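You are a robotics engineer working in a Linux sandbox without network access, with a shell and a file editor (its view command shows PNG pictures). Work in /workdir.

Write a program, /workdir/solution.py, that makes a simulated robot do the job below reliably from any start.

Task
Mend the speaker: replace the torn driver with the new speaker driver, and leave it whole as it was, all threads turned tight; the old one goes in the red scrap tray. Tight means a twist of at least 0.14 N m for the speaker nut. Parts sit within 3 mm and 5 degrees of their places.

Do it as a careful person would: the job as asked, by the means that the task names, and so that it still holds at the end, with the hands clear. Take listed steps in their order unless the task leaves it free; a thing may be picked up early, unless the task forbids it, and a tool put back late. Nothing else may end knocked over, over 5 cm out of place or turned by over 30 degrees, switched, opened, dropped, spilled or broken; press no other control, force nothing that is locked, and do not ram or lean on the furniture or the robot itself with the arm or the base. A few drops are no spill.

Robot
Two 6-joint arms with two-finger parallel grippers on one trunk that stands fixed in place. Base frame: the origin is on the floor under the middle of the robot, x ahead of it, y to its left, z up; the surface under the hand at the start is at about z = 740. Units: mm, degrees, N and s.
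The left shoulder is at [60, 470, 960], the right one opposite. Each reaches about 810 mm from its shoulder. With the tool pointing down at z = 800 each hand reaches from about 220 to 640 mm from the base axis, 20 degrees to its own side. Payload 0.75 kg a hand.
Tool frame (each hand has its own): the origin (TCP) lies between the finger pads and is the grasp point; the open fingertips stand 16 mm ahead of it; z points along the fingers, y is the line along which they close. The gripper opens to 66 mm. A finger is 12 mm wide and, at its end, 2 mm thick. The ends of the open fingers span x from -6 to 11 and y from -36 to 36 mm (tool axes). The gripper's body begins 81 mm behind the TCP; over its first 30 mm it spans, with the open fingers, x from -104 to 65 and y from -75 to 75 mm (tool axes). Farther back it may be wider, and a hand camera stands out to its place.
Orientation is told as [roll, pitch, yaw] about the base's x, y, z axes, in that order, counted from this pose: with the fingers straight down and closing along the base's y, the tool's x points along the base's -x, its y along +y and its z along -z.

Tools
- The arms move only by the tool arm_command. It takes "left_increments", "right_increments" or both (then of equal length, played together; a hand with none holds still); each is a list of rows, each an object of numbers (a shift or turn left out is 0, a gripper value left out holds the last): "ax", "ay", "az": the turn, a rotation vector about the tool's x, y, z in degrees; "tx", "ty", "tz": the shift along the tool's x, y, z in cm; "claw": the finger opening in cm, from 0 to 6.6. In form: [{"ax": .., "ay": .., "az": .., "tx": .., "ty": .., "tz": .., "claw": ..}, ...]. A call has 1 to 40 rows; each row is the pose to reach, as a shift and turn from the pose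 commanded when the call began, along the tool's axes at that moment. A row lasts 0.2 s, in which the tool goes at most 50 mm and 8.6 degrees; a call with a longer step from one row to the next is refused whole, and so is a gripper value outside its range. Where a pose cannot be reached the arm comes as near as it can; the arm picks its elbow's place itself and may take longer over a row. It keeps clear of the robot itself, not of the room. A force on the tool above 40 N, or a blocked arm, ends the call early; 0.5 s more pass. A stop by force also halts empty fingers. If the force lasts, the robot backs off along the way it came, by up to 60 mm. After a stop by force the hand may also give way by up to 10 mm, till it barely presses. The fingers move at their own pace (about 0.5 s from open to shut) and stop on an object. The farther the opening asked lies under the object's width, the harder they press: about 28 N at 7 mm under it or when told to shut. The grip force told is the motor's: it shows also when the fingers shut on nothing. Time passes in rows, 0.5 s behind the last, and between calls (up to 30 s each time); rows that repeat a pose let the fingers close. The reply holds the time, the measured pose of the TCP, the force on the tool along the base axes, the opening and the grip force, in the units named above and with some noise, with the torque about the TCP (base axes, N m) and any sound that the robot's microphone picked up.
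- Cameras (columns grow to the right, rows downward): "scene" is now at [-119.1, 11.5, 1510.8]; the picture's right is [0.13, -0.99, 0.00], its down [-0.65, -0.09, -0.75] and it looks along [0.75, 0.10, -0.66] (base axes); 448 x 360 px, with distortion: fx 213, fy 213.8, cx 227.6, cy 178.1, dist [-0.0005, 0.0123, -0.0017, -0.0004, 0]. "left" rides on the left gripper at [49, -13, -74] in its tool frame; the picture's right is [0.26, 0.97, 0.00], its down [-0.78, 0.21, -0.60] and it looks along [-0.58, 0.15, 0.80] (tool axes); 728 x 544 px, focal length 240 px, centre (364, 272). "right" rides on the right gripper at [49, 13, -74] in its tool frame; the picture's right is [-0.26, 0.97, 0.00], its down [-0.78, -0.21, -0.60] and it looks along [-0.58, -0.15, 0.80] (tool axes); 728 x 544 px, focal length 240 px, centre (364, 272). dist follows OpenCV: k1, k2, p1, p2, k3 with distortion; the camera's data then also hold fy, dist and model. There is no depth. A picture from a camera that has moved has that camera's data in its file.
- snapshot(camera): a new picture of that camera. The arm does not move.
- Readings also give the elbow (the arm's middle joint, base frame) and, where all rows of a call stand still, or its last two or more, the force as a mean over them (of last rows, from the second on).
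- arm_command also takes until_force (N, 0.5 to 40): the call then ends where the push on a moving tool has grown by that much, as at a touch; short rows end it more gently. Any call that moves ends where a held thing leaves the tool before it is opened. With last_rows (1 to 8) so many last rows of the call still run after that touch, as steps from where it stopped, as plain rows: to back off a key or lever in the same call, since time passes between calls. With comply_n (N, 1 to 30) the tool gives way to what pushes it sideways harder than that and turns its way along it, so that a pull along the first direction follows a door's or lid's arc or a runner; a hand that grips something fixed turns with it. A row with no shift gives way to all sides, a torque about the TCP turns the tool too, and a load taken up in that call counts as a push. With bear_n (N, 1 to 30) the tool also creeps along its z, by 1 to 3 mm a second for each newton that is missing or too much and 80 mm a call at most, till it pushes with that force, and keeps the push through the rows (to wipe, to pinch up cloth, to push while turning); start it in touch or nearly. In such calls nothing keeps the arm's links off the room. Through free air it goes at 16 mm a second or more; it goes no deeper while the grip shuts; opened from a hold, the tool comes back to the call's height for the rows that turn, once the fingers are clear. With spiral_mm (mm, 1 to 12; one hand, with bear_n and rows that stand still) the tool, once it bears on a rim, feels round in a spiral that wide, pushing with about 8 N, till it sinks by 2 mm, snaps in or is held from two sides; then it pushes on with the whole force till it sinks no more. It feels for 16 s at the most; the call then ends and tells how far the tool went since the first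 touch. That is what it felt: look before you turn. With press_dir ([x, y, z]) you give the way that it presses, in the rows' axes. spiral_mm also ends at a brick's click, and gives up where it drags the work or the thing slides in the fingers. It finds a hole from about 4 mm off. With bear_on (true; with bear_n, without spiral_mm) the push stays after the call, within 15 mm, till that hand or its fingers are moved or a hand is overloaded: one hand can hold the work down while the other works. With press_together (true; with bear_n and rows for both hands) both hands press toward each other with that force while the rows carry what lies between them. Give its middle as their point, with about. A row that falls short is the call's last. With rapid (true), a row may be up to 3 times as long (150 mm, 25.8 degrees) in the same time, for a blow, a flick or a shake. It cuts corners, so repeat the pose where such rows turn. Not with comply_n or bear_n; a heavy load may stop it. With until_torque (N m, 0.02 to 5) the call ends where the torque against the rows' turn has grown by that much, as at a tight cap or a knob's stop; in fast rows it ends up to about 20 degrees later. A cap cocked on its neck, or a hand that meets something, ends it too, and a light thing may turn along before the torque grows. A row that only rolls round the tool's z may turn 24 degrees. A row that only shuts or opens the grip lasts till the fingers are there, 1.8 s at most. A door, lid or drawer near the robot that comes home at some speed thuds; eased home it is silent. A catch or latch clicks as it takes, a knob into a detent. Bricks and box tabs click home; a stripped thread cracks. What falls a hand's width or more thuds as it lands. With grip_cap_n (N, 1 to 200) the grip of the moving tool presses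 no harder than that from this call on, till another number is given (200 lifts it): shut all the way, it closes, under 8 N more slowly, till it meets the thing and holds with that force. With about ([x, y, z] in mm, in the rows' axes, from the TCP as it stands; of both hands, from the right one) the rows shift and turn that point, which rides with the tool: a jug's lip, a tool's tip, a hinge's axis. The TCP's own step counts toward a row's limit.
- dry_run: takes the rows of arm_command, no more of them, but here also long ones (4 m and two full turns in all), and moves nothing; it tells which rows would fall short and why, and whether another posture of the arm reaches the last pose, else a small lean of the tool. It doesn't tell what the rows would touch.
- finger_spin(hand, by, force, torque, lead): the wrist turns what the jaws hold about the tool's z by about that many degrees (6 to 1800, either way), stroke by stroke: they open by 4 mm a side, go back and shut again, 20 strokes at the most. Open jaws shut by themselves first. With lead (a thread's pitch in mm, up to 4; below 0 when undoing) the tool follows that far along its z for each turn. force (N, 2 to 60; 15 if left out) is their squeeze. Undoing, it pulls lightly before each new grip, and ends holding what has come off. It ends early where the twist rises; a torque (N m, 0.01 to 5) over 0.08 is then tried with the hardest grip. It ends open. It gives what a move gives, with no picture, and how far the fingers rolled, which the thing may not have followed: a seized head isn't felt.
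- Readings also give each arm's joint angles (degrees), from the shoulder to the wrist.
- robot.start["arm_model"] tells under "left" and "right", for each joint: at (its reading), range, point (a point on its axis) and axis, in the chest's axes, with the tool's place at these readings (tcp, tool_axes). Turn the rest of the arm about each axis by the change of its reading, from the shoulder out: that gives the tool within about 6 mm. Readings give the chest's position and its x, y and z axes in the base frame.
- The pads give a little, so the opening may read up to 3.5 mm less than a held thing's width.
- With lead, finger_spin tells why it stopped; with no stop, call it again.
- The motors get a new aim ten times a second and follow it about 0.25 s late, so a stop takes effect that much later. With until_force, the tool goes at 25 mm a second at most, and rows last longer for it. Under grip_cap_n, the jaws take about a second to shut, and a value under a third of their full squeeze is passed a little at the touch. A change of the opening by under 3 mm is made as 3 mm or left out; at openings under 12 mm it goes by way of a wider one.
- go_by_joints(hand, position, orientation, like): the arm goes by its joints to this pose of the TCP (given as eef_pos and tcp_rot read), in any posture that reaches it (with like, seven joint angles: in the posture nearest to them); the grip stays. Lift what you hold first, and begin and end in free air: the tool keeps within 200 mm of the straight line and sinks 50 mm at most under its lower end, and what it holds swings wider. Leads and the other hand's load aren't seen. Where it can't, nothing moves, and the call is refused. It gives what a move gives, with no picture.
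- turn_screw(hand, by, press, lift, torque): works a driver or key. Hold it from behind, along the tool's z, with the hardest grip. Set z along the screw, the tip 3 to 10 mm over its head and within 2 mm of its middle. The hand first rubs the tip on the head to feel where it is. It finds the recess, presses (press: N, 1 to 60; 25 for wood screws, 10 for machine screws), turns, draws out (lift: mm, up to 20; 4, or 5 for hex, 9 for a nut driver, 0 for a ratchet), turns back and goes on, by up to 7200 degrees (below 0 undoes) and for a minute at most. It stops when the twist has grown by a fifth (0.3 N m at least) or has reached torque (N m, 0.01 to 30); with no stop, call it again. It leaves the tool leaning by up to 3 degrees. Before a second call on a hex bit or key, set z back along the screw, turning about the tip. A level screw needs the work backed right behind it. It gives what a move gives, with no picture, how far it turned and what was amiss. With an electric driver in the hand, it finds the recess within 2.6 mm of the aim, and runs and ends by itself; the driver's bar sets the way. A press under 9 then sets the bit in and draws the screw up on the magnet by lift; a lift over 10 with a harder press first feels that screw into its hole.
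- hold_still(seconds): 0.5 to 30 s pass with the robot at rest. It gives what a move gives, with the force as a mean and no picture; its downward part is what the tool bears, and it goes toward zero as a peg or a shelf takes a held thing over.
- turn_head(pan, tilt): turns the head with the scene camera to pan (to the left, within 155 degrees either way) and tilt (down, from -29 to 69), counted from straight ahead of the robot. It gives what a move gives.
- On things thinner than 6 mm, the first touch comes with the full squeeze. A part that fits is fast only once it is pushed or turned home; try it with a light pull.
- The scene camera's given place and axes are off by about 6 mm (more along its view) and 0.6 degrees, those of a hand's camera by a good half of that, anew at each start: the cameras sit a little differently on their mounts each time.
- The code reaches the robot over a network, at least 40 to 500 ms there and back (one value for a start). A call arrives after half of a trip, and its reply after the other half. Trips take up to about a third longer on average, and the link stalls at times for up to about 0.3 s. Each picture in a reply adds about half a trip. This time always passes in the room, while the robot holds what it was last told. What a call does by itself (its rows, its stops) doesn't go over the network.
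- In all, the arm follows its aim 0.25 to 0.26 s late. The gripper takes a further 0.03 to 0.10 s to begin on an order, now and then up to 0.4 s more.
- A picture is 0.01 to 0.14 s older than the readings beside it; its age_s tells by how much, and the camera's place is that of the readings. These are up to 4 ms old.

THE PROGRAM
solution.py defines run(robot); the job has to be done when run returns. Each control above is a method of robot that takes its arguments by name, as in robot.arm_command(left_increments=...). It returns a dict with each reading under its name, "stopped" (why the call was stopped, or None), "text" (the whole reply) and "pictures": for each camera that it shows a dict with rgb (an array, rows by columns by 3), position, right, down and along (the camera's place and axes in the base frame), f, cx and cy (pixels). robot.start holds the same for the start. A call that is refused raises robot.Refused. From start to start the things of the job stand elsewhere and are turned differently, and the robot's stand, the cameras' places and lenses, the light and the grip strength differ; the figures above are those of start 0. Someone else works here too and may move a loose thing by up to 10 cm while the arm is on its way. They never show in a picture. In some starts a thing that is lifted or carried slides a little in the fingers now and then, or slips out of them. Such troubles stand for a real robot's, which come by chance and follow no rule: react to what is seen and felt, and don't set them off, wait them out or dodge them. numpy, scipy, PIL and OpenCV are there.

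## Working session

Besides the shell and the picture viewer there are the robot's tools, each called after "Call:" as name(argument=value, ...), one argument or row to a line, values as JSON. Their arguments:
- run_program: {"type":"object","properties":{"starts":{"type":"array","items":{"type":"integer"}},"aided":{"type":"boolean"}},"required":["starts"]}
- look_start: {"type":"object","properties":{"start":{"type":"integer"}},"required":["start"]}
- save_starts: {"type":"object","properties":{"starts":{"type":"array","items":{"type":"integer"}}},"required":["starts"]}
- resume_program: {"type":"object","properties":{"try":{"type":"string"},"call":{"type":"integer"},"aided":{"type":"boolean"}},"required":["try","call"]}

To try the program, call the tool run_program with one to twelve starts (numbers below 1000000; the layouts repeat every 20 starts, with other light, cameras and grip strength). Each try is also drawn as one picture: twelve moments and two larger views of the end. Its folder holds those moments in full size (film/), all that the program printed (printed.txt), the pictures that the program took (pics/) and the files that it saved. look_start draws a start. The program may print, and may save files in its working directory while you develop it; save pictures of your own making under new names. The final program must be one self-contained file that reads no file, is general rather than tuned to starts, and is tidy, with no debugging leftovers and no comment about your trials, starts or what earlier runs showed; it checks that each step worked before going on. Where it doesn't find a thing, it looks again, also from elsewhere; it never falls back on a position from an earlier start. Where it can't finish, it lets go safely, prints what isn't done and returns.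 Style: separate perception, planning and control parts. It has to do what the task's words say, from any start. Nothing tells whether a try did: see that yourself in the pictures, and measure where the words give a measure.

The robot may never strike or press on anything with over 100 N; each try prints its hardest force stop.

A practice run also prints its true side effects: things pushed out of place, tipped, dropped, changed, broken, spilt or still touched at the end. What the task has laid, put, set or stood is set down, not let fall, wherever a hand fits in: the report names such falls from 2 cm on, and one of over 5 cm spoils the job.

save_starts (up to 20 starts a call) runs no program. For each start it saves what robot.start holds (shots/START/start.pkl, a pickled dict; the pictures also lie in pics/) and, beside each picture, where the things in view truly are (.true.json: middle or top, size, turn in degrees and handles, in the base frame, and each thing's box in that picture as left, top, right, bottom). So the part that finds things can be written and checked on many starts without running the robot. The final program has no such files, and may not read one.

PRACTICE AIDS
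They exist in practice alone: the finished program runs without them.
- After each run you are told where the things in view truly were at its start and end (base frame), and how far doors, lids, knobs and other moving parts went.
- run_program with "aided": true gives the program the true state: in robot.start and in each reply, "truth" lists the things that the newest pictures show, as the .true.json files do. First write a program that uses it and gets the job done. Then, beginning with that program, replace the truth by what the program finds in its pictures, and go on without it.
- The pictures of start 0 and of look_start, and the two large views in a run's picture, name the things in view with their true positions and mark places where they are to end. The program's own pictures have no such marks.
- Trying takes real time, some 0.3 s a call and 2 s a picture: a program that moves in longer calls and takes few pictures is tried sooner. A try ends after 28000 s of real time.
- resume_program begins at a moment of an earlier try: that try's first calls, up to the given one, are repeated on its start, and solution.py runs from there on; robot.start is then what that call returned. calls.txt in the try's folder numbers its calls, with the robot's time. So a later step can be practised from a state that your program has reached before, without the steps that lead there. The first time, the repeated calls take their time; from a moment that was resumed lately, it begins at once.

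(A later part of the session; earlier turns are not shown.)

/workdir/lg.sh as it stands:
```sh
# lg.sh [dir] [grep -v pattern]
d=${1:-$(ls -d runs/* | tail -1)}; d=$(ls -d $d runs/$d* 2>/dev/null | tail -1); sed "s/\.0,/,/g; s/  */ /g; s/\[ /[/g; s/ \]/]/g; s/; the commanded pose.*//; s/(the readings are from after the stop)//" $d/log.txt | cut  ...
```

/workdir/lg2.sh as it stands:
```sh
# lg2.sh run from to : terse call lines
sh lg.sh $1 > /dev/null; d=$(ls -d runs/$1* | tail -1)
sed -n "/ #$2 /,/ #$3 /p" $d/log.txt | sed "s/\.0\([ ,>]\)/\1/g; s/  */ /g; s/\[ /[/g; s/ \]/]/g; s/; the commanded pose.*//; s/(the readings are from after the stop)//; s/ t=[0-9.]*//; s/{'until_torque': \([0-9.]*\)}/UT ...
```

```bash
cd /workdir && sh lg2.sh 030_start24 82 170 250
```

```text
 l #82 n=6 p=[464.6 96.6 816.4] q6=114 lag=[-0.1 -1.1 -0.4 -0.2 -0.1 0.1] F=[0. 0. -2.8] T=[-0.09 -0.02 -0.02] w=66 g=0 <b 347 105 789 y-89 t0> <grille 464 100 771 y-88 t0>
==== STEP 3 taking the first nut off call 82 real 216 cpu 17
 l #83 n=10 p=[351.1 0. 903.] q6=148 lag=[0.2 0.7 -0.9 -0.1 0.3 0.2] F=[-4.6 7.1 -0.9] T=[-0.05 -0.04 -0.04] w=66 g=0.1 <b 347 105 789 y-89 t0>
SEE 17 l speaker n=173 share=0.97 step [2.4 1.2 -2. 0.6 0. -0.6] surprise 4
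 l #85 n=3 p=[356.4 26.8 856.2] q6=145 lag=[-0.3 -1.3 1. 0.5 -0.4 -0.8] F=[4.4 -7.4 -1.6] T=[0.04 -0.02 0.08] w=38 g=0.2 <b 347 105 789 y-89 t0> <nut 347 175 826 y-89 t0> <nut 348 35 826 y-89 t0>
SEE 18 l speaker n=168 share=0.96 step [-1.3 0.6 -0.5 0.3 0.1 0.1] surprise 5
 l #87 n=19 p=[354.2 28.6 853.3] q6=145 lag=[-0. -0.2 -0.4 0.2 0.3 -0.1] F=[2.4 -3.5 0.4] T=[0.08 -0.05 0.02] w=38 g=0 <b 347 105 789 y-89 t0> <nut 347 175 826 y-89 t0> <nut 348 35 826 y-89 t0>
 l #88 n=19 p=[353.6 27.2 855.3] q6=145 lag=[-0.1 -0.3 0.2 -0. -0.2 -0.] F=[3. -4.8 -1.] T=[0.04 0.03 0.] w=38 g=0.1 <b 347 105 789 y-89 t0> <nut 347 175 826 y-89 t0> <nut 348 35 826 y-89 t0>
 l #89 n=16 p=[354.5 27.5 837.8] q6=145 lag=[0. -0.1 0.1 0.1 -0.2 0.1] F=[0.2 -1.1 -0.3] T=[-0.05 -0.06 -0.01] w=38 g=0 <b 347 105 789 y-89 t0> <nut 347 175 826 y-89 t0> <nut 348 35 826 y-89 t0>
 l #90 n=2 p=[354.1 27.6 837.9] q6=145 lag=[-0. -0.1 0.1 0.1 -0.2 0.1] F=[-0.2 -0.6 -0.1] T=[0.03 -0.05 0.01] w=20.8 g=32.8 <b 348 105 790 y-89 t0> <nut 347 175 826 y-89 t0> <nut 349 35 826 y-89 t0>
 l #91 n=2 p=[354.2 27.7 838.] q6=145 lag=[-0.1 -0.1 0.2 0.2 -0.2 -0.1] F=[-0.1 -0.6 -0.4] T=[-0.03 0.06 -0.02] w=45.8 g=0 <b 347 105 789 y-89 t0> <nut 347 175 826 y-89 t0> <nut 348 35 826 y-89 t0>
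 l #92 n=17 p=[356.6 25.5 838.7] q6=55 lag=[0. 0. 0.1 -0.1 -0.4 -0.3] F=[-1.3 2. 0.7] T=[0. -0.05 0.05] w=45.8 g=0.1 {'rapid': True} <b 347 105 789 y-89 t0> <nut 347 175 826 y-89 t0> <nut 348 35 826 y-89 t0>
 XERR [-0.5 -0.9 0.7]
 l #93 n=2 p=[356.5 25.2 838.7] q6=55 lag=[0. 0. 0. -0.1 -0.1 -0.1] F=[1. -1.5 0.7] T=[0.11 0.05 0.08] w=20.8 g=32.9 <b 347 105 789 y-89 t0> <nut 347 175 826 y-89 t0> <nut 348 35 826 y-89 t0>
 l #94 n=16 p=[353.6 28.2 838.6] q6=144 lag=[0. 0.4 0.5 0. -0.4 0.9] F=[0.8 -0.7 5.7] T=[0. -0.12 -0.1] w=20.8 g=33.5 <b 347 105 789 y-89 t0> <nut 347 175 826 y-89 t0> <nut 348 35 826 y-1 t0>
 proud 0.2 twist -0.09
 l #95 n=2 p=[354.1 27.5 838.5] q6=144 lag=[0. -0.1 0.2 -0.1 0.1 -0.2] F=[2.2 -4.1 -0.2] T=[0.01 0.04 0.02] w=45.8 g=0 <b 347 105 789 y-89 t0> <nut 346 175 826 y-89 t0> <nut 348 35 826 y-1 t0>
 l #96 n=17 p=[346.2 23. 836.5] q6=-134 lag=[-0.6 -0.4 0.4 0. -0.3 -0.1] F=[2.1 -6. -0.9] T=[0.06 0.03 0.08] w=45.8 g=0 {'rapid': True} <b 347 105 789 y-89 t0> <nut 347 175 826 y-89 t0> <nut 348 35 826 y-1 t0>
 XERR [3.7 -3.6 -1.7]
 l #97 n=17 p=[352.3 27.1 838.3] q6=-136 lag=[0.2 0.1 -0.2 0. 0.2 0.1] F=[2.5 -4.7 -0.1] T=[0.04 0.06 0.] w=45.8 g=0.1 {'rapid': True} <b 347 105 789 y-89 t0> <nut 347 175 826 y-89 t0> <nut 348 35 826 y-1 t0>
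 XERR [-1.5 1.6 0.1]
 l #98 n=2 p=[352.2 26.7 838.2] q6=-136 lag=[0.1 0.1 -0.2 0. 0.3 0.1] F=[2.9 -3.8 0.1] T=[0.03 0.02 0.01] w=20.5 g=33.1 <b 347 106 789 y-89 t0> <nut 346 176 826 y-89 t0> <nut 348 36 826 y-1 t0>
 l #99 n=16 p=[355.8 27.3 838.9] q6=133 lag=[-0.1 -0.1 0.3 -0.1 0. 0.6] F=[3.8 -6.8 1.4] T=[0.12 0.14 -0.08] w=20.5 g=33.1 {'rapid': True} <b 348 106 789 y-88 t0> <nut 347 176 826 y-88 t0> <nut 350 36 827 y-90 t0>
 proud 0.8 twist -0.09
 l #100 n=2 p=[355.4 28.2 837.6] q6=133 lag=[0. 0.1 -0.5 -0. 0.4 0.] F=[0.3 -1.3 -2.3] T=[-0.07 -0.02 0.06] w=46.6 g=0.1 <b 348 106 789 y-88 t0> <nut 347 176 826 y-88 t0> <nut 350 36 827 y-90 t0>
 l #101 n=17 p=[351. 25.3 836.6] q6=-134 lag=[-0.1 -0.2 0. -0. -0.1 -0.4] F=[0.1 -0.4 -1.4] T=[-0.05 0. 0.08] w=46.6 g=0 {'rapid': True} <b 348 106 789 y-88 t0> <nut 347 176 826 y-88 t0> <nut 350 36 827 y-90 t0>
 XERR [1.3 0.1 -2.2]
 l #102 n=2 p=[352.1 26.6 836.9] q6=-134 lag=[0.1 -0. -0.2 -0.1 -0.1 0.2] F=[1.1 -2.3 -1.] T=[0.09 -0.01 0.02] w=20.5 g=32.9 <b 349 106 789 y-88 t0> <nut 347 176 826 y-88 t0> <nut 351 36 827 y-90 t0>
 l #103 n=16 p=[354.3 30.1 837.4] q6=134 lag=[0. -0.2 0. -0.2 -0.4 0.8] F=[1.5 -3.6 1.] T=[0.05 0.03 -0.09] w=20.5 g=32.9 {'rapid': True} <b 347 106 789 y-89 t0> <nut 346 176 826 y-89 t0> <nut 348 36 827 y-179 t0>
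 proud 1.39 twist -0.09
 l #104 n=2 p=[355.7 29.3 836.7] q6=134 lag=[0.1 -0.4 0.3 0. 0.3 -0.1] F=[4.1 -6.6 -0.4] T=[0.05 0.07 0.03] w=46.6 g=0.1 <b 347 106 789 y-89 t0> <nut 346 176 826 y-89 t0> <nut 348 36 827 y-179 t0>
 l #105 n=17 p=[352.2 28.4 836.7] q6=-135 lag=[0.2 -0.3 -0. 0. 0.2 0.1] F=[4.4 -5.7 -1.2] T=[0.04 0.01 0.02] w=46.6 g=0.3 {'rapid': True} <b 347 106 789 y-89 t0> <nut 346 176 826 y-89 t0> <nut 348 36 827 y-179 t0>
 XERR [-1.3 0.9 -2.7]
 l #106 n=17 p=[352.2 29.1 842.2] q6=-135 lag=[0.2 0.4 -0.3 -0. 0. 0.3] F=[-0.1 -0.8 -1.6] T=[0.01 0.04 -0.01] w=46.6 g=0.1 {'rapid': True} <b 347 106 789 y-89 t0> <nut 346 176 826 y-89 t0> <nut 348 36 827 y-179 t0>
 XERR [-1.2 1.6 2.8]
 l #107 n=17 p=[351.9 28. 840.9] q6=-135 lag=[0.1 0.3 -0.2 0.1 0.3 0.2] F=[1.9 -2. 0.2] T=[-0.02 0.05 -0.02] w=46.6 g=0 {'rapid': True} <b 347 106 789 y-89 t0> <nut 346 176 826 y-89 t0> <nut 348 36 827 y-179 t0>
 XERR [-1. 0.5 1.5]
 l #108 n=2 p=[350.6 26.9 841.1] q6=-135 lag=[-0.1 0.1 0.1 -0.2 -0.1 -0.] F=[-0.5 1.2 -0.6] T=[-0.05 -0.13 -0.01] w=20.5 g=32.2 <b 346 107 789 y-90 t0> <nut 346 177 826 y-89 t0> <nut 347 37 828 y-179 t0>
 l #109 n=16 p=[354.5 27.9 841.7] q6=134 lag=[0. -0.1 0.7 -0.1 -0.6 0.4] F=[0.8 -3.4 1.] T=[0.06 -0.04 -0.07] w=20.5 g=33.3 {'rapid': True} <b 347 106 789 y-89 t0> <nut 346 176 826 y-88 t0> <nut 349 36 828 y92 t0>
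 proud 1.99 twist -0.07
 l #110 n=2 p=[354.9 27.6 841.7] q6=134 lag=[0.1 0.1 0.2 -0.1 -0.2 0.] F=[1. -0.5 -0.6] T=[0.03 0. 0.02] w=46.6 g=0.2 <b 347 106 789 y-89 t0> <nut 346 176 826 y-88 t0> <nut 349 36 828 y92 t0>
 l #111 n=17 p=[351. 25.3 836.4] q6=-134 lag=[-0. -0.6 0.3 0.1 -0.1 -0.4] F=[3.3 -6.5 -0.7] T=[0.05 -0.01 0.02] w=46.6 g=0.2 {'rapid': True} <b 347 106 789 y-89 t0> <nut 346 176 826 y-88 t0> <nut 349 36 828 y92 t0>
 XERR [-0.1 -0.3 -3.6]
 l #112 n=17 p=[350.8 26.6 843.6] q6=-135 lag=[0.1 0.4 0.1 -0.1 -0.6 0.1] F=[-2. 4.8 -0.6] T=[-0.07 0. -0.01] w=46.6 g=0.2 {'rapid': True} <b 347 106 789 y-89 t0> <nut 346 176 826 y-88 t0> <nut 349 36 828 y92 t0>
 XERR [0.3 1. 3.6]
 l #113 n=17 p=[351.3 24.7 843.3] q6=-135 lag=[-0. 0.4 -0. 0. 0.1 0.2] F=[0.3 -0.2 0.2] T=[0.02 0.06 0.03] w=46.6 g=0 {'rapid': True} <b 347 106 789 y-89 t0> <nut 346 176 826 y-88 t0> <nut 349 36 828 y92 t0>
 XERR [-0.5 -0.8 3.4]
 l #114 n=2 p=[352.4 26.4 843.2] q6=-135 lag=[0.2 0.2 -0. -0. -0.1 0.2] F=[0.2 0.2 0.6] T=[0.18 0.03 0.05] w=20.4 g=32.8 <b 347 106 789 y-88 t0> <nut 345 176 826 y-88 t0> <nut 349 36 828 y92 t0>
 l #115 n=16 p=[354.7 26.3 843.9] q6=134 lag=[-0.2 0.2 0.4 -0.3 -0.3 0.5] F=[1.6 -3.3 4.9] T=[0.11 0.04 -0.07] w=20.4 g=33.3 {'rapid': True} <b 343 104 789 y-85 t0> <nut 338 174 826 y-85 t0> <nut 349 34 829 y2 t0>
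 proud 2.59 twist -0.08
 l #116 n=2 p=[355.9 26.7 843.8] q6=134 lag=[0.1 0.4 -0.1 0.1 0. -0.1] F=[-2.4 4.3 -0.8] T=[-0.03 -0.03 -0.01] w=46.4 g=0 <b 343 104 789 y-85 t0> <nut 337 174 826 y-85 t0> <nut 349 34 829 y2 t0>
 l #117 n=17 p=[350.5 23.8 836.5] q6=-134 lag=[-0. -0.6 0.4 -0.1 -0.2 0.] F=[2.3 -2.9 -0.7] T=[-0.01 -0.02 0.09] w=46.4 g=0.1 {'rapid': True} <b 343 104 789 y-85 t0> <nut 337 174 826 y-85 t0> <nut 349 34 829 y2 t0>
 XERR [0.5 -0.3 -4.1]
 l #118 n=17 p=[352.2 23.8 842.4] q6=-135 lag=[0. 0.3 -0.3 0.1 0.4 0.1] F=[1.9 -3.4 0.] T=[0.05 0.04 -0.02] w=46.4 g=0 {'rapid': True} <b 343 104 789 y-85 t0> <nut 337 174 826 y-85 t0> <nut 349 34 829 y2 t0>
 XERR [-1.1 0. 1.9]
 l #119 n=2 p=[352.4 24.8 842.1] q6=-135 lag=[0.1 0.2 -0.2 0.1 0.2 0.] F=[0.8 -1.2 -0.8] T=[-0.09 0.02 -0.03] w=20.4 g=32.8 <b 343 104 789 y-85 t0> <nut 337 174 826 y-85 t0> <nut 349 34 829 y2 t0>
 l #120 n=16 p=[355.9 26. 842.8] q6=134 lag=[-0.1 0.2 0. -0.1 0.1 0.3] F=[3.2 -3.9 1.2] T=[0.02 0.11 -0.08] w=20.4 g=32.8 {'rapid': True} <b 344 103 789 y-84 t0> <nut 337 173 826 y-84 t0> <nut 351 34 829 y-87 t0>
 proud 3.19 twist -0.09
 l #121 n=2 p=[354.8 26.4 841.4] q6=134 lag=[-0. 0.2 -0.4 -0.2 0.2 -0.1] F=[-0.2 -1.8 0.] T=[0.01 0.05 0.03] w=46.4 g=0 <b 344 103 789 y-84 t0> <nut 337 173 826 y-84 t0> <nut 351 34 829 y-87 t0>
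 l #122 n=17 p=[352. 23.8 836.7] q6=-134 lag=[-0. -0.6 0.1 -0. 0.1 -0.3] F=[4.5 -6.7 -1.3] T=[0.02 0.05 0.09] w=46.4 g=0 {'rapid': True} <b 344 103 789 y-84 t0> <nut 337 173 826 y-84 t0> <nut 351 34 829 y-87 t0>
 XERR [0.3 0. -4.5]
 l #123 n=17 p=[352.1 25.2 843.6] q6=-135 lag=[0.1 0.4 -0.2 0. -0.3 0.] F=[0.5 0.2 -1.7] T=[0.03 0.06 -0.01] w=46.4 g=0 {'rapid': True} <b 344 103 789 y-84 t0> <nut 337 173 826 y-84 t0> <nut 351 34 829 y-87 t0>
 XERR [0.5 1.4 2.4]
 l #124 n=2 p=[352.4 24.5 843.6] q6=-135 lag=[0. 0.2 -0.2 0. 0.2 -0.] F=[1.4 -2.6 -0.4] T=[0.23 0.07 0.01] w=20.4 g=33.2 <b 344 104 789 y-84 t0> <nut 337 173 826 y-84 t0> <nut 351 34 829 y-87 t0>
 l #125 n=16 p=[355.5 26.4 844.3] q6=134 lag=[-0. 0.3 0.2 -0. -0.3 0.7] F=[-0.4 1.5 1.6] T=[0.05 -0.12 -0.11] w=20.4 g=32.6 {'rapid': True} <b 342 103 789 y-83 t0> <nut 334 172 826 y-83 t0> <nut 350 33 830 y-177 t0>
 proud 3.78 twist -0.1
 l #126 n=2 p=[356. 26. 844.3] q6=134 lag=[0. 0.3 0. 0. -0. -0.2] F=[0. -1. -0.6] T=[0. 0.07 0.01] w=46.4 g=0.1 <b 341 103 789 y-83 t0> <nut 334 172 826 y-83 t0> <nut 349 33 830 y-177 t0>
 l #127 n=17 p=[350.9 24.8 836.6] q6=-135 lag=[0. -0.6 0.1 -0.1 -0.1 0.1] F=[1.3 -2. -1.4] T=[-0.03 -0.06 0.09] w=46.4 g=0.1 {'rapid': True} <b 341 103 789 y-83 t0> <nut 334 172 826 y-83 t0> <nut 349 33 830 y-177 t0>
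 XERR [1.1 0.5 -5.3]
 l #128 n=17 p=[353.2 23.7 845.9] q6=-135 lag=[0. 0.5 -0.1 0.2 0.2 -0.] F=[0.4 -1.4 -0.5] T=[0.04 0.01 -0.03] w=46.4 g=0.1 {'rapid': True} <b 341 103 789 y-83 t0> <nut 334 172 826 y-83 t0> <nut 349 33 830 y-177 t0>
 XERR [-1.3 -0.2 4.2]
 l #129 n=17 p=[352.9 23.2 844.2] q6=-135 lag=[0. 0.3 -0.1 0. 0.4 0.1] F=[2.1 -1.6 0.6] T=[-0.01 0.04 0.04] w=46.4 g=0.1 {'rapid': True} <b 341 103 789 y-83 t0> <nut 334 172 826 y-83 t0> <nut 349 33 830 y-177 t0>
 XERR [-1.1 -0.7 2.4]
 l #130 n=2 p=[352.6 23.5 844.2] q6=-135 lag=[0.1 0.1 -0. -0.1 0. 0.1] F=[-0.3 1.5 0.6] T=[-0.17 -0.12 0.03] w=20.4 g=33.6 <b 341 103 789 y-83 t0> <nut 334 172 826 y-83 t0> <nut 349 33 830 y-177 t0>
 l #131 n=16 p=[355.7 24.2 845.] q6=134 lag=[-0.1 0.1 0.5 -0.1 -0.5 0.3] F=[2.1 -4.2 4.1] T=[0.11 0. -0.05] w=20.4 g=32.6 {'rapid': True} <b 342 102 789 y-83 t0> <nut 334 171 826 y-83 t0> <nut 350 32 830 y93 t0>
 proud 4.38 twist -0.05
 l #132 n=2 p=[356.3 23.4 845.1] q6=134 lag=[0.1 0.3 0. -0.2 0.1 0.] F=[-0.5 0.3 -0.2] T=[-0.03 0.01 0.03] w=46.4 g=0.2 <b 342 102 789 y-83 t0> <nut 333 171 826 y-83 t0> <nut 350 32 830 y93 t0>
 l #133 n=17 p=[350.5 23.1 837.2] q6=-134 lag=[-0. -0.6 0.1 -0.1 -0.3 -0.2] F=[-0.6 -0.3 -3.] T=[-0.06 -0.04 0.03] w=46.4 g=0 {'rapid': True} <b 342 102 789 y-83 t0> <nut 333 171 826 y-83 t0> <nut 350 32 830 y93 t0>
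 XERR [1.8 0.9 -5.2]
 l #134 n=17 p=[353.5 21.1 846.] q6=-135 lag=[0.1 0.4 0. 0. 0.2 0.2] F=[2.4 -3.3 -0.9] T=[0.02 0.09 0.] w=46.4 g=0.1 {'rapid': True} <b 342 102 789 y-83 t0> <nut 333 171 826 y-83 t0> <nut 350 32 830 y93 t0>
 XERR [-1.6 -0.5 3.6]
 l #135 n=17 p=[352.4 21.6 844.2] q6=-135 lag=[-0. 0.2 -0. 0.1 0. 0.2] F=[0.5 -0.1 -0.1] T=[0. 0. 0.] w=46.4 g=0 {'rapid': True} <b 342 102 789 y-83 t0> <nut 333 171 826 y-83 t0> <nut 350 32 830 y93 t0>
 XERR [-0.3 -0.2 1.8]
 l #136 n=2 p=[352.8 22.3 844.5] q6=-135 lag=[0.1 0.1 -0. -0. -0.1 0.] F=[-0.6 1.8 0.2] T=[0.03 -0.08 -0.02] w=20.4 g=32.8 <b 342 101 789 y-83 t0> <nut 334 171 826 y-83 t0> <nut 350 32 830 y93 t0>
 l #137 n=16 p=[356.1 23.6 844.6] q6=134 lag=[-0. 0.2 0.1 -0.2 -0. 0.2] F=[0.1 -0.3 1.8] T=[0.03 -0.01 -0.03] w=20.4 g=33.2 {'rapid': True} <b 341 101 789 y-83 t0> <nut 333 170 826 y-82 t0> <nut 351 31 831 y3 t0>
 proud 4.98 twist -0.03
 l #138 n=2 p=[357.1 23. 844.8] q6=134 lag=[0.1 0.3 -0.1 -0.1 0.3 0.1] F=[1.1 -2. -0.3] T=[-0.06 0.01 -0.05] w=46.4 g=0.1 <b 341 101 789 y-83 t0> <nut 333 170 826 y-82 t0> <nut 351 31 831 y3 t0>
 l #139 n=17 p=[352.4 21.9 839.9] q6=-134 lag=[0. -0.5 0.3 -0. -0.3 -0.2] F=[0.5 -1.2 -2.8] T=[-0.07 -0.06 0.03] w=46.4 g=0.1 {'rapid': True} <b 341 101 789 y-83 t0> <nut 333 170 826 y-82 t0> <nut 351 31 831 y3 t0>
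 XERR [0.2 0.7 -3.1]
 l #140 n=17 p=[352.8 22.3 844.5] q6=-135 lag=[0.1 0.4 -0.4 0. 0.1 0.1] F=[-1. 1.5 -2.2] T=[-0.04 0. -0.02] w=46.4 g=0 {'rapid': True} <b 341 101 789 y-83 t0> <nut 333 170 826 y-82 t0> <nut 351 31 831 y3 t0>
 XERR [-0.1 1. 1.5]
 l #141 n=2 p=[352.8 21.9 844.5] q6=-135 lag=[0. 0.2 -0.3 0. 0.2 0.] F=[3. -3.4 0.4] T=[0.11 0.02 -0.02] w=20.4 g=32.8 <b 341 101 789 y-83 t0> <nut 333 170 826 y-82 t0> <nut 351 31 831 y4 t0>
 l #142 n=16 p=[357.2 25. 843.8] q6=134 lag=[0.1 0. 0.1 0.1 -0.2 0.5] F=[0.7 -0.8 1.5] T=[-0.04 -0.09 -0.22] w=20.6 g=33 {'rapid': True} <b 285 53 789 y-22 t0> <nut 221 79 826 y-21 t0> <nut 350 27 831 y-156 t0>
 proud 5 twist -0.21
 l #143 n=28 p=[358.5 21.3 852.2] q6=134 lag=[-0.1 0.2 -0.1 -0.2 0.4 -0.1] F=[1.7 -2.5 -0.5] T=[0.03 0.08 0.] w=20.6 g=33.4 <b 285 53 789 y-22 t0> <nut 221 79 826 y-22 t0> <nut 352 23 839 y-156 t1>
PULL 8.4 [1.7 -2.5 -0.5]
SEE 19 l nut n=25 share=1.00 held [5.8 0.1 1. -0.5 -1.6 0.]
 l #145 n=22 p=[358.1 20.2 864.2] q6=134 lag=[-0.1 -0. -0. 0. 0.2 0.] F=[3.1 -4.3 -0.5] T=[0.07 0.03 0.01] w=20.6 g=33.4 <b 285 53 789 y-22 t0> <nut 221 79 826 y-22 t0> <nut 352 22 851 y-156 t2>
 l #146 n=4 p=[356.9 -1.7 899.6] q6=146 lag=[0.3 0.8 -0.4 -0.1 0.3 0.7] F=[-5.5 8.3 -0.8] T=[-0.02 -0.04 -0.06] w=20.6 g=33.4 <b 285 53 789 y-22 t0> <nut 221 79 826 y-22 t0> <nut 352 0 886 y-145 t0>
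SEE 20 l speaker n=74 share=0.92 step [-65.7 -44.9 1.1 0.6 -1.4 66.8] surprise 403
 l #148 n=18 p=[230.6 166.2 784.9] q6=150 lag=[0. 1. 0.4 0.5 0.1 -0.8] F=[1.4 -0.5 1.3] T=[0.06 0.03 0.03] w=20.6 g=32.8 <b 285 53 789 y-22 t0> <nut 223 165 772 y-145 t2>
SEE 21 l nut n=26 share=0.92 held [0.2 -0.1 -0.5 -0. 0. -0.]
 l #150 n=7 p=[230.9 166. 768.7] q6=149 lag=[-0.5 1.4 0.3 0.3 0.1 -0.4] F=[-1.2 1.5 10.3] T=[0.01 0.17 -0.03] w=20.6 g=32.9 <b 285 53 789 y-22 t0> 
 l #151 n=3 p=[231. 165.9 768.6] q6=149 lag=[-0.5 1.6 0.4 0.3 0.1 -0.4] F=[-2. 1. 12.6] T=[-0.01 0.22 -0.1] w=20.6 g=32.9 <b 285 53 789 y-22 t0> 
 l #152 n=2 p=[231.5 164.5 768.5] q6=149 lag=[-0. -0. -0. -0. 0.5 0.1] F=[0.9 -0.8 -2.6] T=[0.04 0. -0.04] w=37.6 g=0 <b 285 53 789 y-22 t0> 
 l #153 n=4 p=[232.9 162.7 796.4] q6=150 lag=[-0.1 -0.1 -0.2 0.1 0.3 -0.1] F=[-0.3 1.1 -4.] T=[0. -0.01 -0.03] w=37.6 g=0 <b 285 53 789 y-22 t0> 
==== STEP 4 taking the second nut off call 153 real 456 cpu 24
 l #154 n=40 p=[246.5 91. 896.9] q6=-53 lag=[0.2 1.1 -0.5 0.2 0.1 -0.7] F=[-1.5 4.4 -0.3] T=[-0.04 0.02 0.05] w=65.6 g=0.1 <b 285 53 789 y-22 t0> 
 l #155 n=18 p=[252.2 59.9 908.5] q6=-139 lag=[0.2 1.3 -0.9 0.1 0.7 -0.6] F=[-1.3 4.7 0.] T=[-0.03 -0.07 0.01] w=65.6 g=0.1 <b 285 53 789 y-22 t0> 
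SEE 22 l speaker n=119 share=0.96 step [-0.9 2.6 -0.1 0.2 0. -0.] surprise 1
 l #157 n=3 p=[226.6 67.1 862.1] q6=-136 lag=[0.1 1. 0.9 0.5 -0.3 -0.2] F=[0.5 -0.6 2.] T=[0.04 -0.03 -0.05] w=37.6 g=0.1 <b 285 53 789 y-22 t0> <nut 221 79 826 y-22 t0> 
SEE 23 l speaker n=72 share=0.78 step [0.1 0.6 -0.3 0.3 0.1 0.] surprise 1
 l #159 n=19 p=[225.3 71.6 860.] q6=-137 lag=[-0.2 0.5 -0.2 0.2 -0.1 -0.2] F=[0.4 -0.7 -0.6] T=[-0.03 0.02 0.04] w=37.6 g=0 <b 285 53 789 y-22 t0> <nut 221 79 826 y-22 t0> 
 l #160 n=19 p=[227.1 71.1 858.2] q6=-137 lag=[0. 0.2 -0.1 0.2 0.3 -0.2] F=[-0.4 -1.3 0.2] T=[0.07 -0.05 -0.01] w=37.6 g=0.1 <b 285 53 789 y-22 t0> <nut 221 79 826 y-22 t0> 
 l #161 n=17 p=[227.1 70.1 838.5] q6=-137 lag=[0. -0. 0.1 0.1 0.2 0.2] F=[1.2 -2.5 -0.3] T=[0.06 0. -0.01] w=37.6 g=0.2 <b 285 53 789 y-22 t0> <nut 221 79 826 y-22 t0> 
 l #162 n=2 p=[226.9 70.7 838.3] q6=-137 lag=[-0. -0. 0.1 0.2 0. 0.2] F=[0.7 -0.9 0.1] T=[0.04 -0.06 0.] w=20.8 g=33.5 <b 286 54 790 y-23 t0> <nut 221 81 826 y-22 t0> 
 l #163 n=2 p=[225.9 70.5 838.3] q6=-137 lag=[-0.1 0.1 -0.1 -0.1 0.1 0.] F=[-0.1 1.2 -0.1] T=[-0.07 -0.02 0.04] w=45.8 g=0 <b 285 53 789 y-23 t0> <nut 221 80 826 y-22 t0> 
 l #164 n=17 p=[227.3 71.4 835.7] q6=-175 lag=[-0.6 -0.2 -0.2 0.5 0.3 -52.5] F=[1.8 -2. 0.1] T=[0. 0.05 0.08] w=45.8 g=0.2 {'rapid': True} left hand out of reach, approached as far as the arm can: row 3 (row 3: joint 6 at its end (1 is at the shoulde
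 l #165 n=7 p=[223.1 69.4 835.6] q6=-124 lag=[-0.7 -0.2 0.3 0.3 -0.4 -51.6] F=[-2.1 4.3 1.1] T=[-0.01 -0.02 -0.13] w=45.8 g=0.1 <b 285 53 789 y-23 t0> <nut 221 80 826 y-22 t0> 
TROUBLE the left arm could not go its way 
 l #166 n=8 p=[217. 61.4 836.8] q6=-73 lag=[-1. -0.8 1.6 -0.3 -1. -50.9] F=[-3.1 2.6 1.5] T=[-0.12 0.02 -0.16] w=62 g=0.2 <b 286 56 791 y-23 t4> <nut 223 85 827 y-22 t4> 
 l #167 n=9 p=[221.2 60.3 861.7] q6=-23 lag=[-0.2 -2.5 1.6 0.7 -1.4 -50.7] F=[0.1 0.5 -2.5] T=[-0.08 -0.03 -0.07] w=61.9 g=0 <b 285 53 789 y-23 t0> <nut 221 80 826 y-21 t0> 
 l #168 n=13 p=[268.3 53.3 907.3] q6=40 lag=[-0.2 -0.2 0.1 0.1 -0.3 -0.8] F=[-2.5 4.2 -0.1] T=[-0.03 -0.03 -0.12] w=65.9 g=0 <b 285 53 789 y-23 t0> <nut 221 80 826 y-21 t0> 
SEE 24 l speaker n=154 share=1.00 step [-2.8 -1.1 0.3 -0.2 -0.2 0.] surprise 7
 l #170 n=3 p=[293.9 39.8 857.9] q6=38 lag=[-0.4 -0.2 0.3 0.4 -0.6 -1.7] F=[-1.8 4.7 -0.1] T=[0.02 -0.01 0.09] w=65.9 g=0 <b 285 53 789 y-23 t0> <nut 221 80 826 y-21 t0> 
```

```bash
cd /workdir && grep -h ' #164 \| #165 ' runs/030_start24/log.txt | cut -c1-900; grep -l "out of reach" runs/*/log.txt; grep -h -A1 "out of reach" runs/0[012]*/log.txt | cut -c1-420 | head -30
```

```text
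  l #164 t=441.2 n=17 p=[227.3  71.4 835.7] q6=-175 lag=[ -0.6  -0.2  -0.2   0.5   0.3 -52.5] F=[ 1.8 -2.   0.1] T=[0.   0.05 0.08] w=45.8 g=0.2 {'rapid': True} left hand out of reach, approached as far as the arm can: row 3 (row 3: joint 6 at its end (1 is at the shoulder); short by 10.0 mm and 16.0 degrees) <body 285.0 53.0 789.0 y-23.0 t0> <nut 221.0 80.0 826.0 y-22.0 t0> <nut 223.0 165.0 756.0 y-143.0 t0>
  l #165 t=443.3 n=7 p=[223.1  69.4 835.6] q6=-124 lag=[ -0.7  -0.2   0.3   0.3  -0.4 -51.6] F=[-2.1  4.3  1.1] T=[-0.01 -0.02 -0.13] w=45.8 g=0.1   <body 285.0 53.0 789.0 y-23.0 t0> <nut 221.0 80.0 826.0 y-22.0 t0> <nut 223.0 165.0 756.0 y-143.0 t0>
runs/008_start19/log.txt
runs/022_start12/log.txt
runs/030_start24/log.txt
['left hand out of reach, approached as far as the arm can: row 2 (row 2: joint 6 at its end (1 is at the shoulder); short by 1.0 mm and 6.0 degrees)']
z t 37.1 cmd [390.  91. 900.] [  0.   0. 151.] meas [389.7, 89.1, 900.1] [0.2, 0.0, 126.1] F [0.4, -0.3, 0.7] T [0.01, 0.07, -0.06] w 65.8 0.0 stop None
--
  l #1 t=3.1 n=18 p=[337.7  98.9 951.2] q6=113 lag=[  2.4  16.  -10.5   0.2  -6.4  32.5] F=[-2.9  9.3  1.9] T=[-0.47  0.07 -0.05] w=65.9  left hand out of reach, approached as far as the arm can: row 12 (row 12: the arm would meet the other arm; short by 14.0 mm and 4.0 degrees)
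  l #2 t=4.3 n=15 p=[339.4  95.9 950.1] q6=115 lag=[  2.4  17.3 -11.6   0.5  -5.7  30.9] F=[-2.7  8.2  2.6] T=[-0.46 -0.04 -0.17] w=65.9  left hand out of reach, approached as far as the arm can: row 3 (row 3: the arm would meet the other arm; short by 7.0 mm and 2.0 degrees)
  l #3 t=5.1 n=17 p=[340.   95.4 949.6] q6=115 lag=[  2.1  16.6 -11.4   0.5  -5.4  30.5] F=[-1.   5.6  5.7] T=[-0.6  -0.02 -0.15] w=65.9  left hand out of reach, approached as far as the arm can: row 1 (row 1: the arm would meet the other arm; short by 7.0 mm and 1.0 degrees)
  l #4 t=8.7 n=15 p=[331.2 105.  955. ] q6=115 lag=[  2.5  16.  -10.6   1.   -5.8  30.7] F=[0.4 0.2 2.2] T=[-0.02  0.08 -0.1 ] w=65.9  
--
  l #10 t=32.6 n=16 p=[341.6  97.3 955.7] q6=114 lag=[  2.4  17.3 -12.7   1.1  -5.4  31.7] F=[-1.8  8.6  2.7] T=[-0.51  0.01 -0.19] w=65.9  left hand out of reach, approached as far as the arm can: row 16 (row 16: the arm would meet the other arm; short by 5.0 mm and 2.0 degrees)
  l #11 t=33.4 n=17 p=[341.6  97.2 955.5] q6=114 lag=[  2.1  16.6 -12.5   1.   -5.3  31.4] F=[-1.9  8.7  3.9] T=[-0.56  0.   -0.16] w=65.9  left hand out of reach, approached as far as the arm can: row 1 (row 1: the arm would meet the other arm; short by 14.0 mm and 2.0 degrees)
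  l #12 t=37.2 n=16 p=[331.5 108.8 947.5] q6=114 lag=[  2.4  16.4 -11.5   1.1  -5.9  32.3] F=[-0.3  0.9  2.3] T=[ 0.    0.08 -0.08] w=65.9  
--
  l #33 t=119.6 n=13 p=[339.2 100.4 948.6] q6=114 lag=[  1.9  16.3 -12.9   1.   -5.2  31.7] F=[-1.3  5.6  1.3] T=[-0.25  0.05 -0.06] w=65.9  left hand out of reach, approached as far as the arm can: row 1 (row 1: the arm would meet the other arm; short by 16.0 mm and 2.0 degrees)
  l #34 t=123.4 n=16 p=[325.4 108.9 949.3] q6=114 lag=[  2.   16.7 -12.3   1.1  -5.6  32.3] F=[ 0.8 -0.1  1.7] T=[ 0.04  0.08 -0.08] w=65.9  
--
  l #41 t=146.1 n=13 p=[332.6 101.4 926.6] q6=114 lag=[  1.2  15.9 -14.9   1.5  -3.8  31.6] F=[-1.   2.   1.3] T=[ 0.04  0.08 -0.07] w=65.9  left hand out of reach, approached as far as the arm can: row 1 (row 1: the arm would meet the other arm; short by 4.0 mm and 0.0 degrees)
  l #42 t=149.9 n=16 p=[324.2 109.1 917.2] q6=114 lag=[  1.7  16.6 -17.2   1.9  -3.1  31.8] F=[-2.7  4.9  0. ] T=[ 0.05  0.   -0.08] w=65.9  
--
  l #45 t=154.7 n=4 p=[326.1 102.7 925.3] q6=116 lag=[  2.   30.6 -31.6   3.3  -6.5  60.3] F=[-2.7  4.8  0.7] T=[-0.02  0.04 -0.04] w=65.9  left hand out of reach, approached as far as the arm can: row 1 (row 1: the arm would meet the other arm; short by 17.0 mm and 6.0 degrees)
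   e [  0.87  14.91 -15.34   1.58  -3.24  29.21] moved [ 0.03  0.39 -0.72  0.08  0.06  1.69] lag [  1.95  30.64 -31.55   3.34  -6.49  60.27]
  l #46 t=155.5 n=4 p=[326.4 102.2 925. ] q6=117 lag=[  2.8  45.5 -46.8   4.9  -9.6  89.1] F=[-2.6  3.7  0.1] T=[-0.01  0.05 -0.03] w=65.9  left hand out of reach, approached as far as the arm can: row 1 (row 1: the arm would meet the other arm; short by 20.0 mm and 7.0 degrees)
   e [  0.86  14.83 -15.28   1.6   -3.15  28.79] moved [ 0.01  0.07 -0.06 -0.02 -0.09  0.42] lag [  2.81  45.47 -46.83   4.94  -9.64  89.06]
--
  l #50 t=162.5 n=12 p=[393.1  98.5 990. ] q6=77 lag=[  4.8   4.8  15.2   6.8 -23.4  68.9] F=[ 1.2 -0.6  2.5] T=[ 0.    0.05 -0.04] w=65.9  left hand out of reach, approached as far as the arm can: row 4 (row 4: the arm would meet the other arm; short by 11.0 mm and 5.0 degrees)
   e [  4.76   4.8   15.01   6.66 -23.31  68.85] moved [ 1.06  0.36  4.37  2.37 -7.68 24.8 ] lag [  4.76   4.8   15.16   6.76 -23.38  68.85]
--
  l #54 t=168.9 n=4 p=[342.5  51.3 867.8] q6=147 lag=[-0.4  1.3 -3.6  0.6  1.5 -1. ] F=[-3.9  5.9 -0.1] T=[-0.01 -0.06  0.05] w=65.9  left hand out of reach, approached as far as the arm can: row 4 (row 4: the arm would meet the other arm; short by 11.0 mm and 1.0 degrees)
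   e [-0.19  0.89 -3.41  0.52  1.42 -0.86] moved [ -0.85  17.34 -34.14   8.    14.72  -6.45] lag [-0.37  1.32 -3.57  0.62  1.49 -1.01]
  l #55 t=169.6 n=1 p=[343.2  50.9 867.9] q6=147 lag=[-0.5  2.  -6.5  1.1  2.6 -1.9] F=[-4.8  7.8 -0.5] T=[-0.03 -0.08  0.04] w=65.9  left hand out of reach, approached as far as the arm can: row 1 (row 1: the arm would meet the other arm; short by 14.0 mm and 1.0 degrees)
   e [-0.14  0.65 -2.97  0.49  1.07 -0.89] moved [-0.05  0.24 -0.44  0.03  0.35  0.04] lag [-0.5   1.97 -6.54  1.1   2.55 -1.91]
```

```bash
cd /workdir && sh lg2.sh 030_start24 339 356 200; sh lg2.sh 030_start24 408 432 200;  sh lg2.sh 030_start24 540 556 200
```

```text
 l #408 n=17 p=[337.5 28. 840.7] q6=135 lag=[-0.2 0.3 -0.2 -0.1 0.1 -0.3] F=[0.9 -1.5 -0.2] T=[0.01 0.05 0.] w=46.4 g=0.1 {'rapid': True} <b 324 104 789 y-85 t0> <c 324 104 815 y-86 t0> <nut 330 34 82
 XERR [-1.2 -1.2 1.9]
 l #409 n=2 p=[337.1 28.1 840.8] q6=135 lag=[-0.1 0.2 -0.1 -0.1 -0. -0.1] F=[-1.7 1.8 0.1] T=[-0.04 -0.2 0.01] w=20.4 g=32.8 <b 324 104 789 y-85 t0> <c 324 104 816 y-86 t0> <nut 330 34 827 y-54 t0> 
 l #410 n=10 p=[335. 24.4 840.9] q6=10 lag=[-0.2 1. -0.7 -0.1 0. -0.7] F=[-3.6 5.5 0.3] T=[-0.11 -0.05 0.1] w=20.4 g=33 {'rapid': True, 'until_torque': 0.12} <b 322 104 789 y-86 t0> <c 322 104 815 y-8
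 proud 0.5 twist 0.11
 l #411 n=2 p=[334. 25.1 840.5] q6=9 lag=[0. -0.1 0. -0.2 -0.3 0.3] F=[1. -1.2 -2.] T=[0.01 0. -0.01] w=38.4 g=0.1 <b 322 104 789 y-86 t0> <c 322 104 815 y-87 t0> <nut 327 34 826 y180 t0> 
 l #412 n=4 p=[332.6 27.4 864.2] q6=10 lag=[-0. -0.3 -1.1 -0.1 0.5 -0.] F=[0. -0.6 -2.9] T=[-0.05 -0.03 -0.03] w=38.4 g=0 <b 322 104 789 y-86 t0> <c 322 104 815 y-87 t0> <nut 327 34 826 y180 t0> 
==== STEP 11 screwing the second nut on and tight call 412 real 1228 cpu 61
 l #413 n=13 p=[325.6 256. 839.4] q6=8 lag=[-0.1 1.5 -0.3 -0.7 0.3 0.3] F=[0.8 -0.8 1.9] T=[0.02 0.03 -0.06] w=66 g=0.1 <b 322 104 789 y-86 t0> <c 322 104 815 y-87 t0> <nut 327 34 826 y180 t0> 
SEE 73 l nut n=0 share=0.00 step [0. 0. 0. 0. 0. 0.] surprise 0
 l #415 n=4 p=[320. 258.6 919.2] q6=-1 lag=[0.1 0.5 -1.1 -0.3 0.5 0.1] F=[0.6 -0.4 -3.9] T=[-0.01 -0.07 0.03] w=66 g=0.1 <b 322 104 789 y-86 t0> <c 322 104 815 y-87 t0> 
SEE 74 l nut n=0 share=0.00 step [0. 0. 0. 0. 0. 0.] surprise 0
 l #417 n=17 p=[323.5 258. 962.] q6=89 lag=[-0.1 0.3 -0.2 -0.4 0.1 1.] F=[0.4 -0.2 -2.8] T=[0.01 -0.06 -0.08] w=66 g=0.1 <b 322 104 789 y-86 t0> <c 322 104 815 y-87 t0> <nut 327 34 826 y180 t0> 
SEE 75 l nut n=0 share=0.00 step [0. 0. 0. 0. 0. 0.] surprise 0
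 l #419 n=34 p=[324.1 256.1 959.6] q6=-90 lag=[0.3 1.3 0.3 -0.4 0.1 -0.3] F=[-1. 0.7 1.2] T=[0.07 -0.05 0.02] w=66 g=0.2 <b 322 104 789 y-86 t0> <c 322 104 815 y-87 t0>
SEE 76 l nut n=0 share=0.00 step [0. 0. 0. 0. 0. 0.] surprise 0
 l #421 n=24 p=[299.4 418.1 960.6] q6=-1 lag=[0.2 0.4 0.1 -1.4 0.2 1.3] F=[2.2 -1.6 0.5] T=[-0.04 -0.02 -0.04] w=66 g=0 <b 322 104 789 y-86 t0> <c 322 104 815 y-87 t0> <nut 327 34 826 y180 t0> 
SEE 77 l nut n=0 share=0.00 step [0. 0. 0. 0. 0. 0.] surprise 0
 l #423 n=12 p=[301.3 154.7 954.9] q6=-0 lag=[0.3 1. -0.8 0.9 0.1 -0.7] F=[-2.4 4. -0.9] T=[0.04 0.02 0.05] w=66 g=0.2 <b 322 104 789 y-86 t0> <c 322 104 815 y-87 t0> 
SEE 78 l nut n=22 share=0.73 step [-73.6 7.9 -10.1 0.8 1.4 0.] surprise 21
TROUBLE the nut was not where it had been 
 l #425 n=8 p=[240.1 148.5 838.8] q6=32 lag=[0.5 0.6 0.9 0.8 -0.4 -0.6] F=[1.4 -0.1 1.7] T=[0.05 0.03 -0.03] w=66 g=0 <b 322 104 789 y-86 t0> <c 322 104 815 y-87 t0> <nut 327 34 826 y180 t0> 
SEE 79 l nut n=28 share=0.86 step [2.8 -0.6 4.9 -0.8 -0.1 0.1] surprise 8
 l #427 n=3 p=[240.4 154.2 787.4] q6=31 lag=[-0. 0.8 0.3 0.8 -0.1 -1.4] F=[0.1 -0.6 1.1] T=[0.07 0.04 0.] w=38 g=0.1 <b 322 104 789 y-86 t0> <c 322 104 815 y-87 t0> <nut 327 34 826 y180 t0> 
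SEE 80 l nut n=29 share=0.90 step [-0.8 0.1 2.8 -0.6 -0.3 -0.1] surprise 7
 l #429 n=19 p=[237.6 155.7 788.5] q6=31 lag=[0.3 0.3 -0. 0.3 -0.1 -0.2] F=[-0.1 -0.6 -0.6] T=[-0.08 -0.01 -0.04] w=38 g=0 <b 322 104 789 y-86 t0> <c 322 104 815 y-87 t0> 
 l #430 n=19 p=[234.2 155.6 786.2] q6=30 lag=[-0.1 -0. -0.2 -0.1 0.1 0.1] F=[-0.7 -1.5 -0.6] T=[0.06 0.07 0.06] w=38 g=0.1 <b 322 104 789 y-86 t0> <c 322 104 815 y-87 t0> 
 l #431 n=23 p=[236.1 154.3 767.9] q6=31 lag=[0. -0.1 0.1 0.1 0. -0.3] F=[0.7 0. -0.6] T=[0.03 0.02 0.] w=38 g=0.1 <b 322 104 789 y-86 t0> <c 322 104 815 y-87 t0> 
 l #432 n=2 p=[236.2 154.3 767.9] q6=31 lag=[0. -0. 0. 0. 0. -0.1] F=[-0.3 0.2 1.1] T=[-0.04 0.01 -0.02] w=20.6 g=32.8 <b 322 104 789 y-86 t0> <c 322 104 815 y-87 t0> 
 l #540 n=29 p=[474. 92.7 774.6] q6=132 lag=[-0. -0.1 -0.1 0. 0.2 -0.] F=[1.5 -1.6 -1.5] T=[0. 0.04 0.] w=66 g=0.1 <b 314 131 789 y-89 t0> <grille 464 100 771 y-88 t0>
 l #541 n=2 p=[473.9 92.2 774.9] q6=132 lag=[-0. 0. -0. -0.1 0.1 0.1] F=[1.3 -1.4 -0.5] T=[0.03 -0.07 -0.02] w=55.1 g=32.5 <b 314 131 789 y-89 t0> <grille 464 100 771 y-88 t0>
SEE 90 l grille n=62 share=0.89 held [0.2 0. -0.2 -0.2 0.1 -0.2]
 l #543 n=23 p=[475.4 92. 791.1] q6=132 lag=[0. 0.1 -0.1 0.2 0.2 0.1] F=[2.6 -3.3 -1.4] T=[0.07 0. -0.05] w=55.1 g=32.6 <b 314 131 789 y-89 t0> <grille 466 100 787 y-89 t0>
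 l #544 n=16 p=[252.6 120.7 864.1] q6=155 lag=[0.1 1.2 -0.2 0.8 0.3 -0.4] F=[0.2 0. 0.3] T=[0.02 0.03 -0.06] w=55.1 g=33 <b 314 131 789 y-89 t0> <grille 243 128 860 y-86 t1>
SEE 91 l grille n=62 share=0.53 held [0.1 0. -0.1 -0.2 0.2 -0.1]
SEE 92 l speaker n=62 share=0.90 step [4.4 -0.3 -1.5 0.5 -0. -3.8] surprise 3
 l #546 n=6 p=[373.9 124.5 863.4] q6=137 lag=[-0.3 1.2 -1.1 0. 0.3 -0.6] F=[-5.1 4.2 -1.3] T=[-0.03 -0.03 0.14] w=55.1 g=33.3 <b 333 131 796 y-89 t26> <grille 363 133 850 y-89 t0>
 l #547 n=19 p=[375.9 120.5 865.4] q6=137 lag=[-0.1 0.3 0. -0.1 0.1 -0.3] F=[-0.4 -1.1 -1.4] T=[-0.03 -0.04 0.11] w=55.1 g=33.3 <b 334 131 796 y-89 t27> <grille 365 129 853 y-89 t1>
SEE 93 l grille n=62 share=0.94 held [0.3 -0. 7.2 0. 0.5 0.2]
SEE 94 l speaker n=0 share=0.00 step [0. 0. 0. 0. 0. 0.] surprise 0
 l #549 n=27 p=[327.5 120.2 960.] q6=-0 lag=[0.4 0.1 -0.6 0.1 0.8 -0.6] F=[1.7 -1.8 -1.7] T=[-0.01 -0.06 0.06] w=55.1 g=33.3 <b 314 131 789 y-89 t0> <grille 317 132 947 y128 t1>
SEE 95 l speaker n=24 share=0.33 step [-69.9 43.7 -0.1 0. 0. -0.9] surprise 8
 l #551 n=17 p=[324.1 122.2 997.8] q6=89 lag=[-0.3 0. -0.9 0.1 0.2 0.2] F=[0.3 -1.1 -3.6] T=[-0.02 -0.04 -0.07] w=55.1 g=32.9 <b 314 131 789 y-89 t0> <grille 313 131 981 y-142 t1>
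SEE 96 l speaker n=8 share=1.00 step [-2.3 -0.4 -0. 0. 0. 0.1] surprise 0
TROUBLE the speaker was not where it had been 
 l #553 n=13 p=[256.9 120.2 874.3] q6=151 lag=[0.2 1.1 0.7 0.5 -0.3 -0.4] F=[0.7 0.3 1.8] T=[0. 0.05 -0.03] w=55.1 g=33.4 <b 314 131 789 y-89 t0> <grille 247 128 858 y-89 t1>
SEE 97 l grille n=62 share=0.66 held [0.1 -0. 3.3 -0.1 0.2 -0.1]
SEE 98 l speaker n=67 share=0.91 step [1.5 0.4 0.5 0.1 0.3 0.2] surprise 2
 l #555 n=6 p=[376. 124.2 875.4] q6=137 lag=[-0.1 1.3 -0.9 -0.1 0.4 -0.2] F=[-4.3 3.6 -1.3] T=[0.01 -0.04 0.03] w=55.1 g=33.2 <b 314 131 789 y-89 t0> <grille 365 133 860 y-89 t0>
 l #556 n=19 p=[377.7 120.7 877.5] q6=138 lag=[0. 0.4 0.1 -0. 0.1 -0.2] F=[0.5 -0.6 -1.3] T=[0.05 -0.05 0.] w=55.1 g=33 <b 314 131 789 y-89 t0> <grille 367 129 862 y-89 t1>
```

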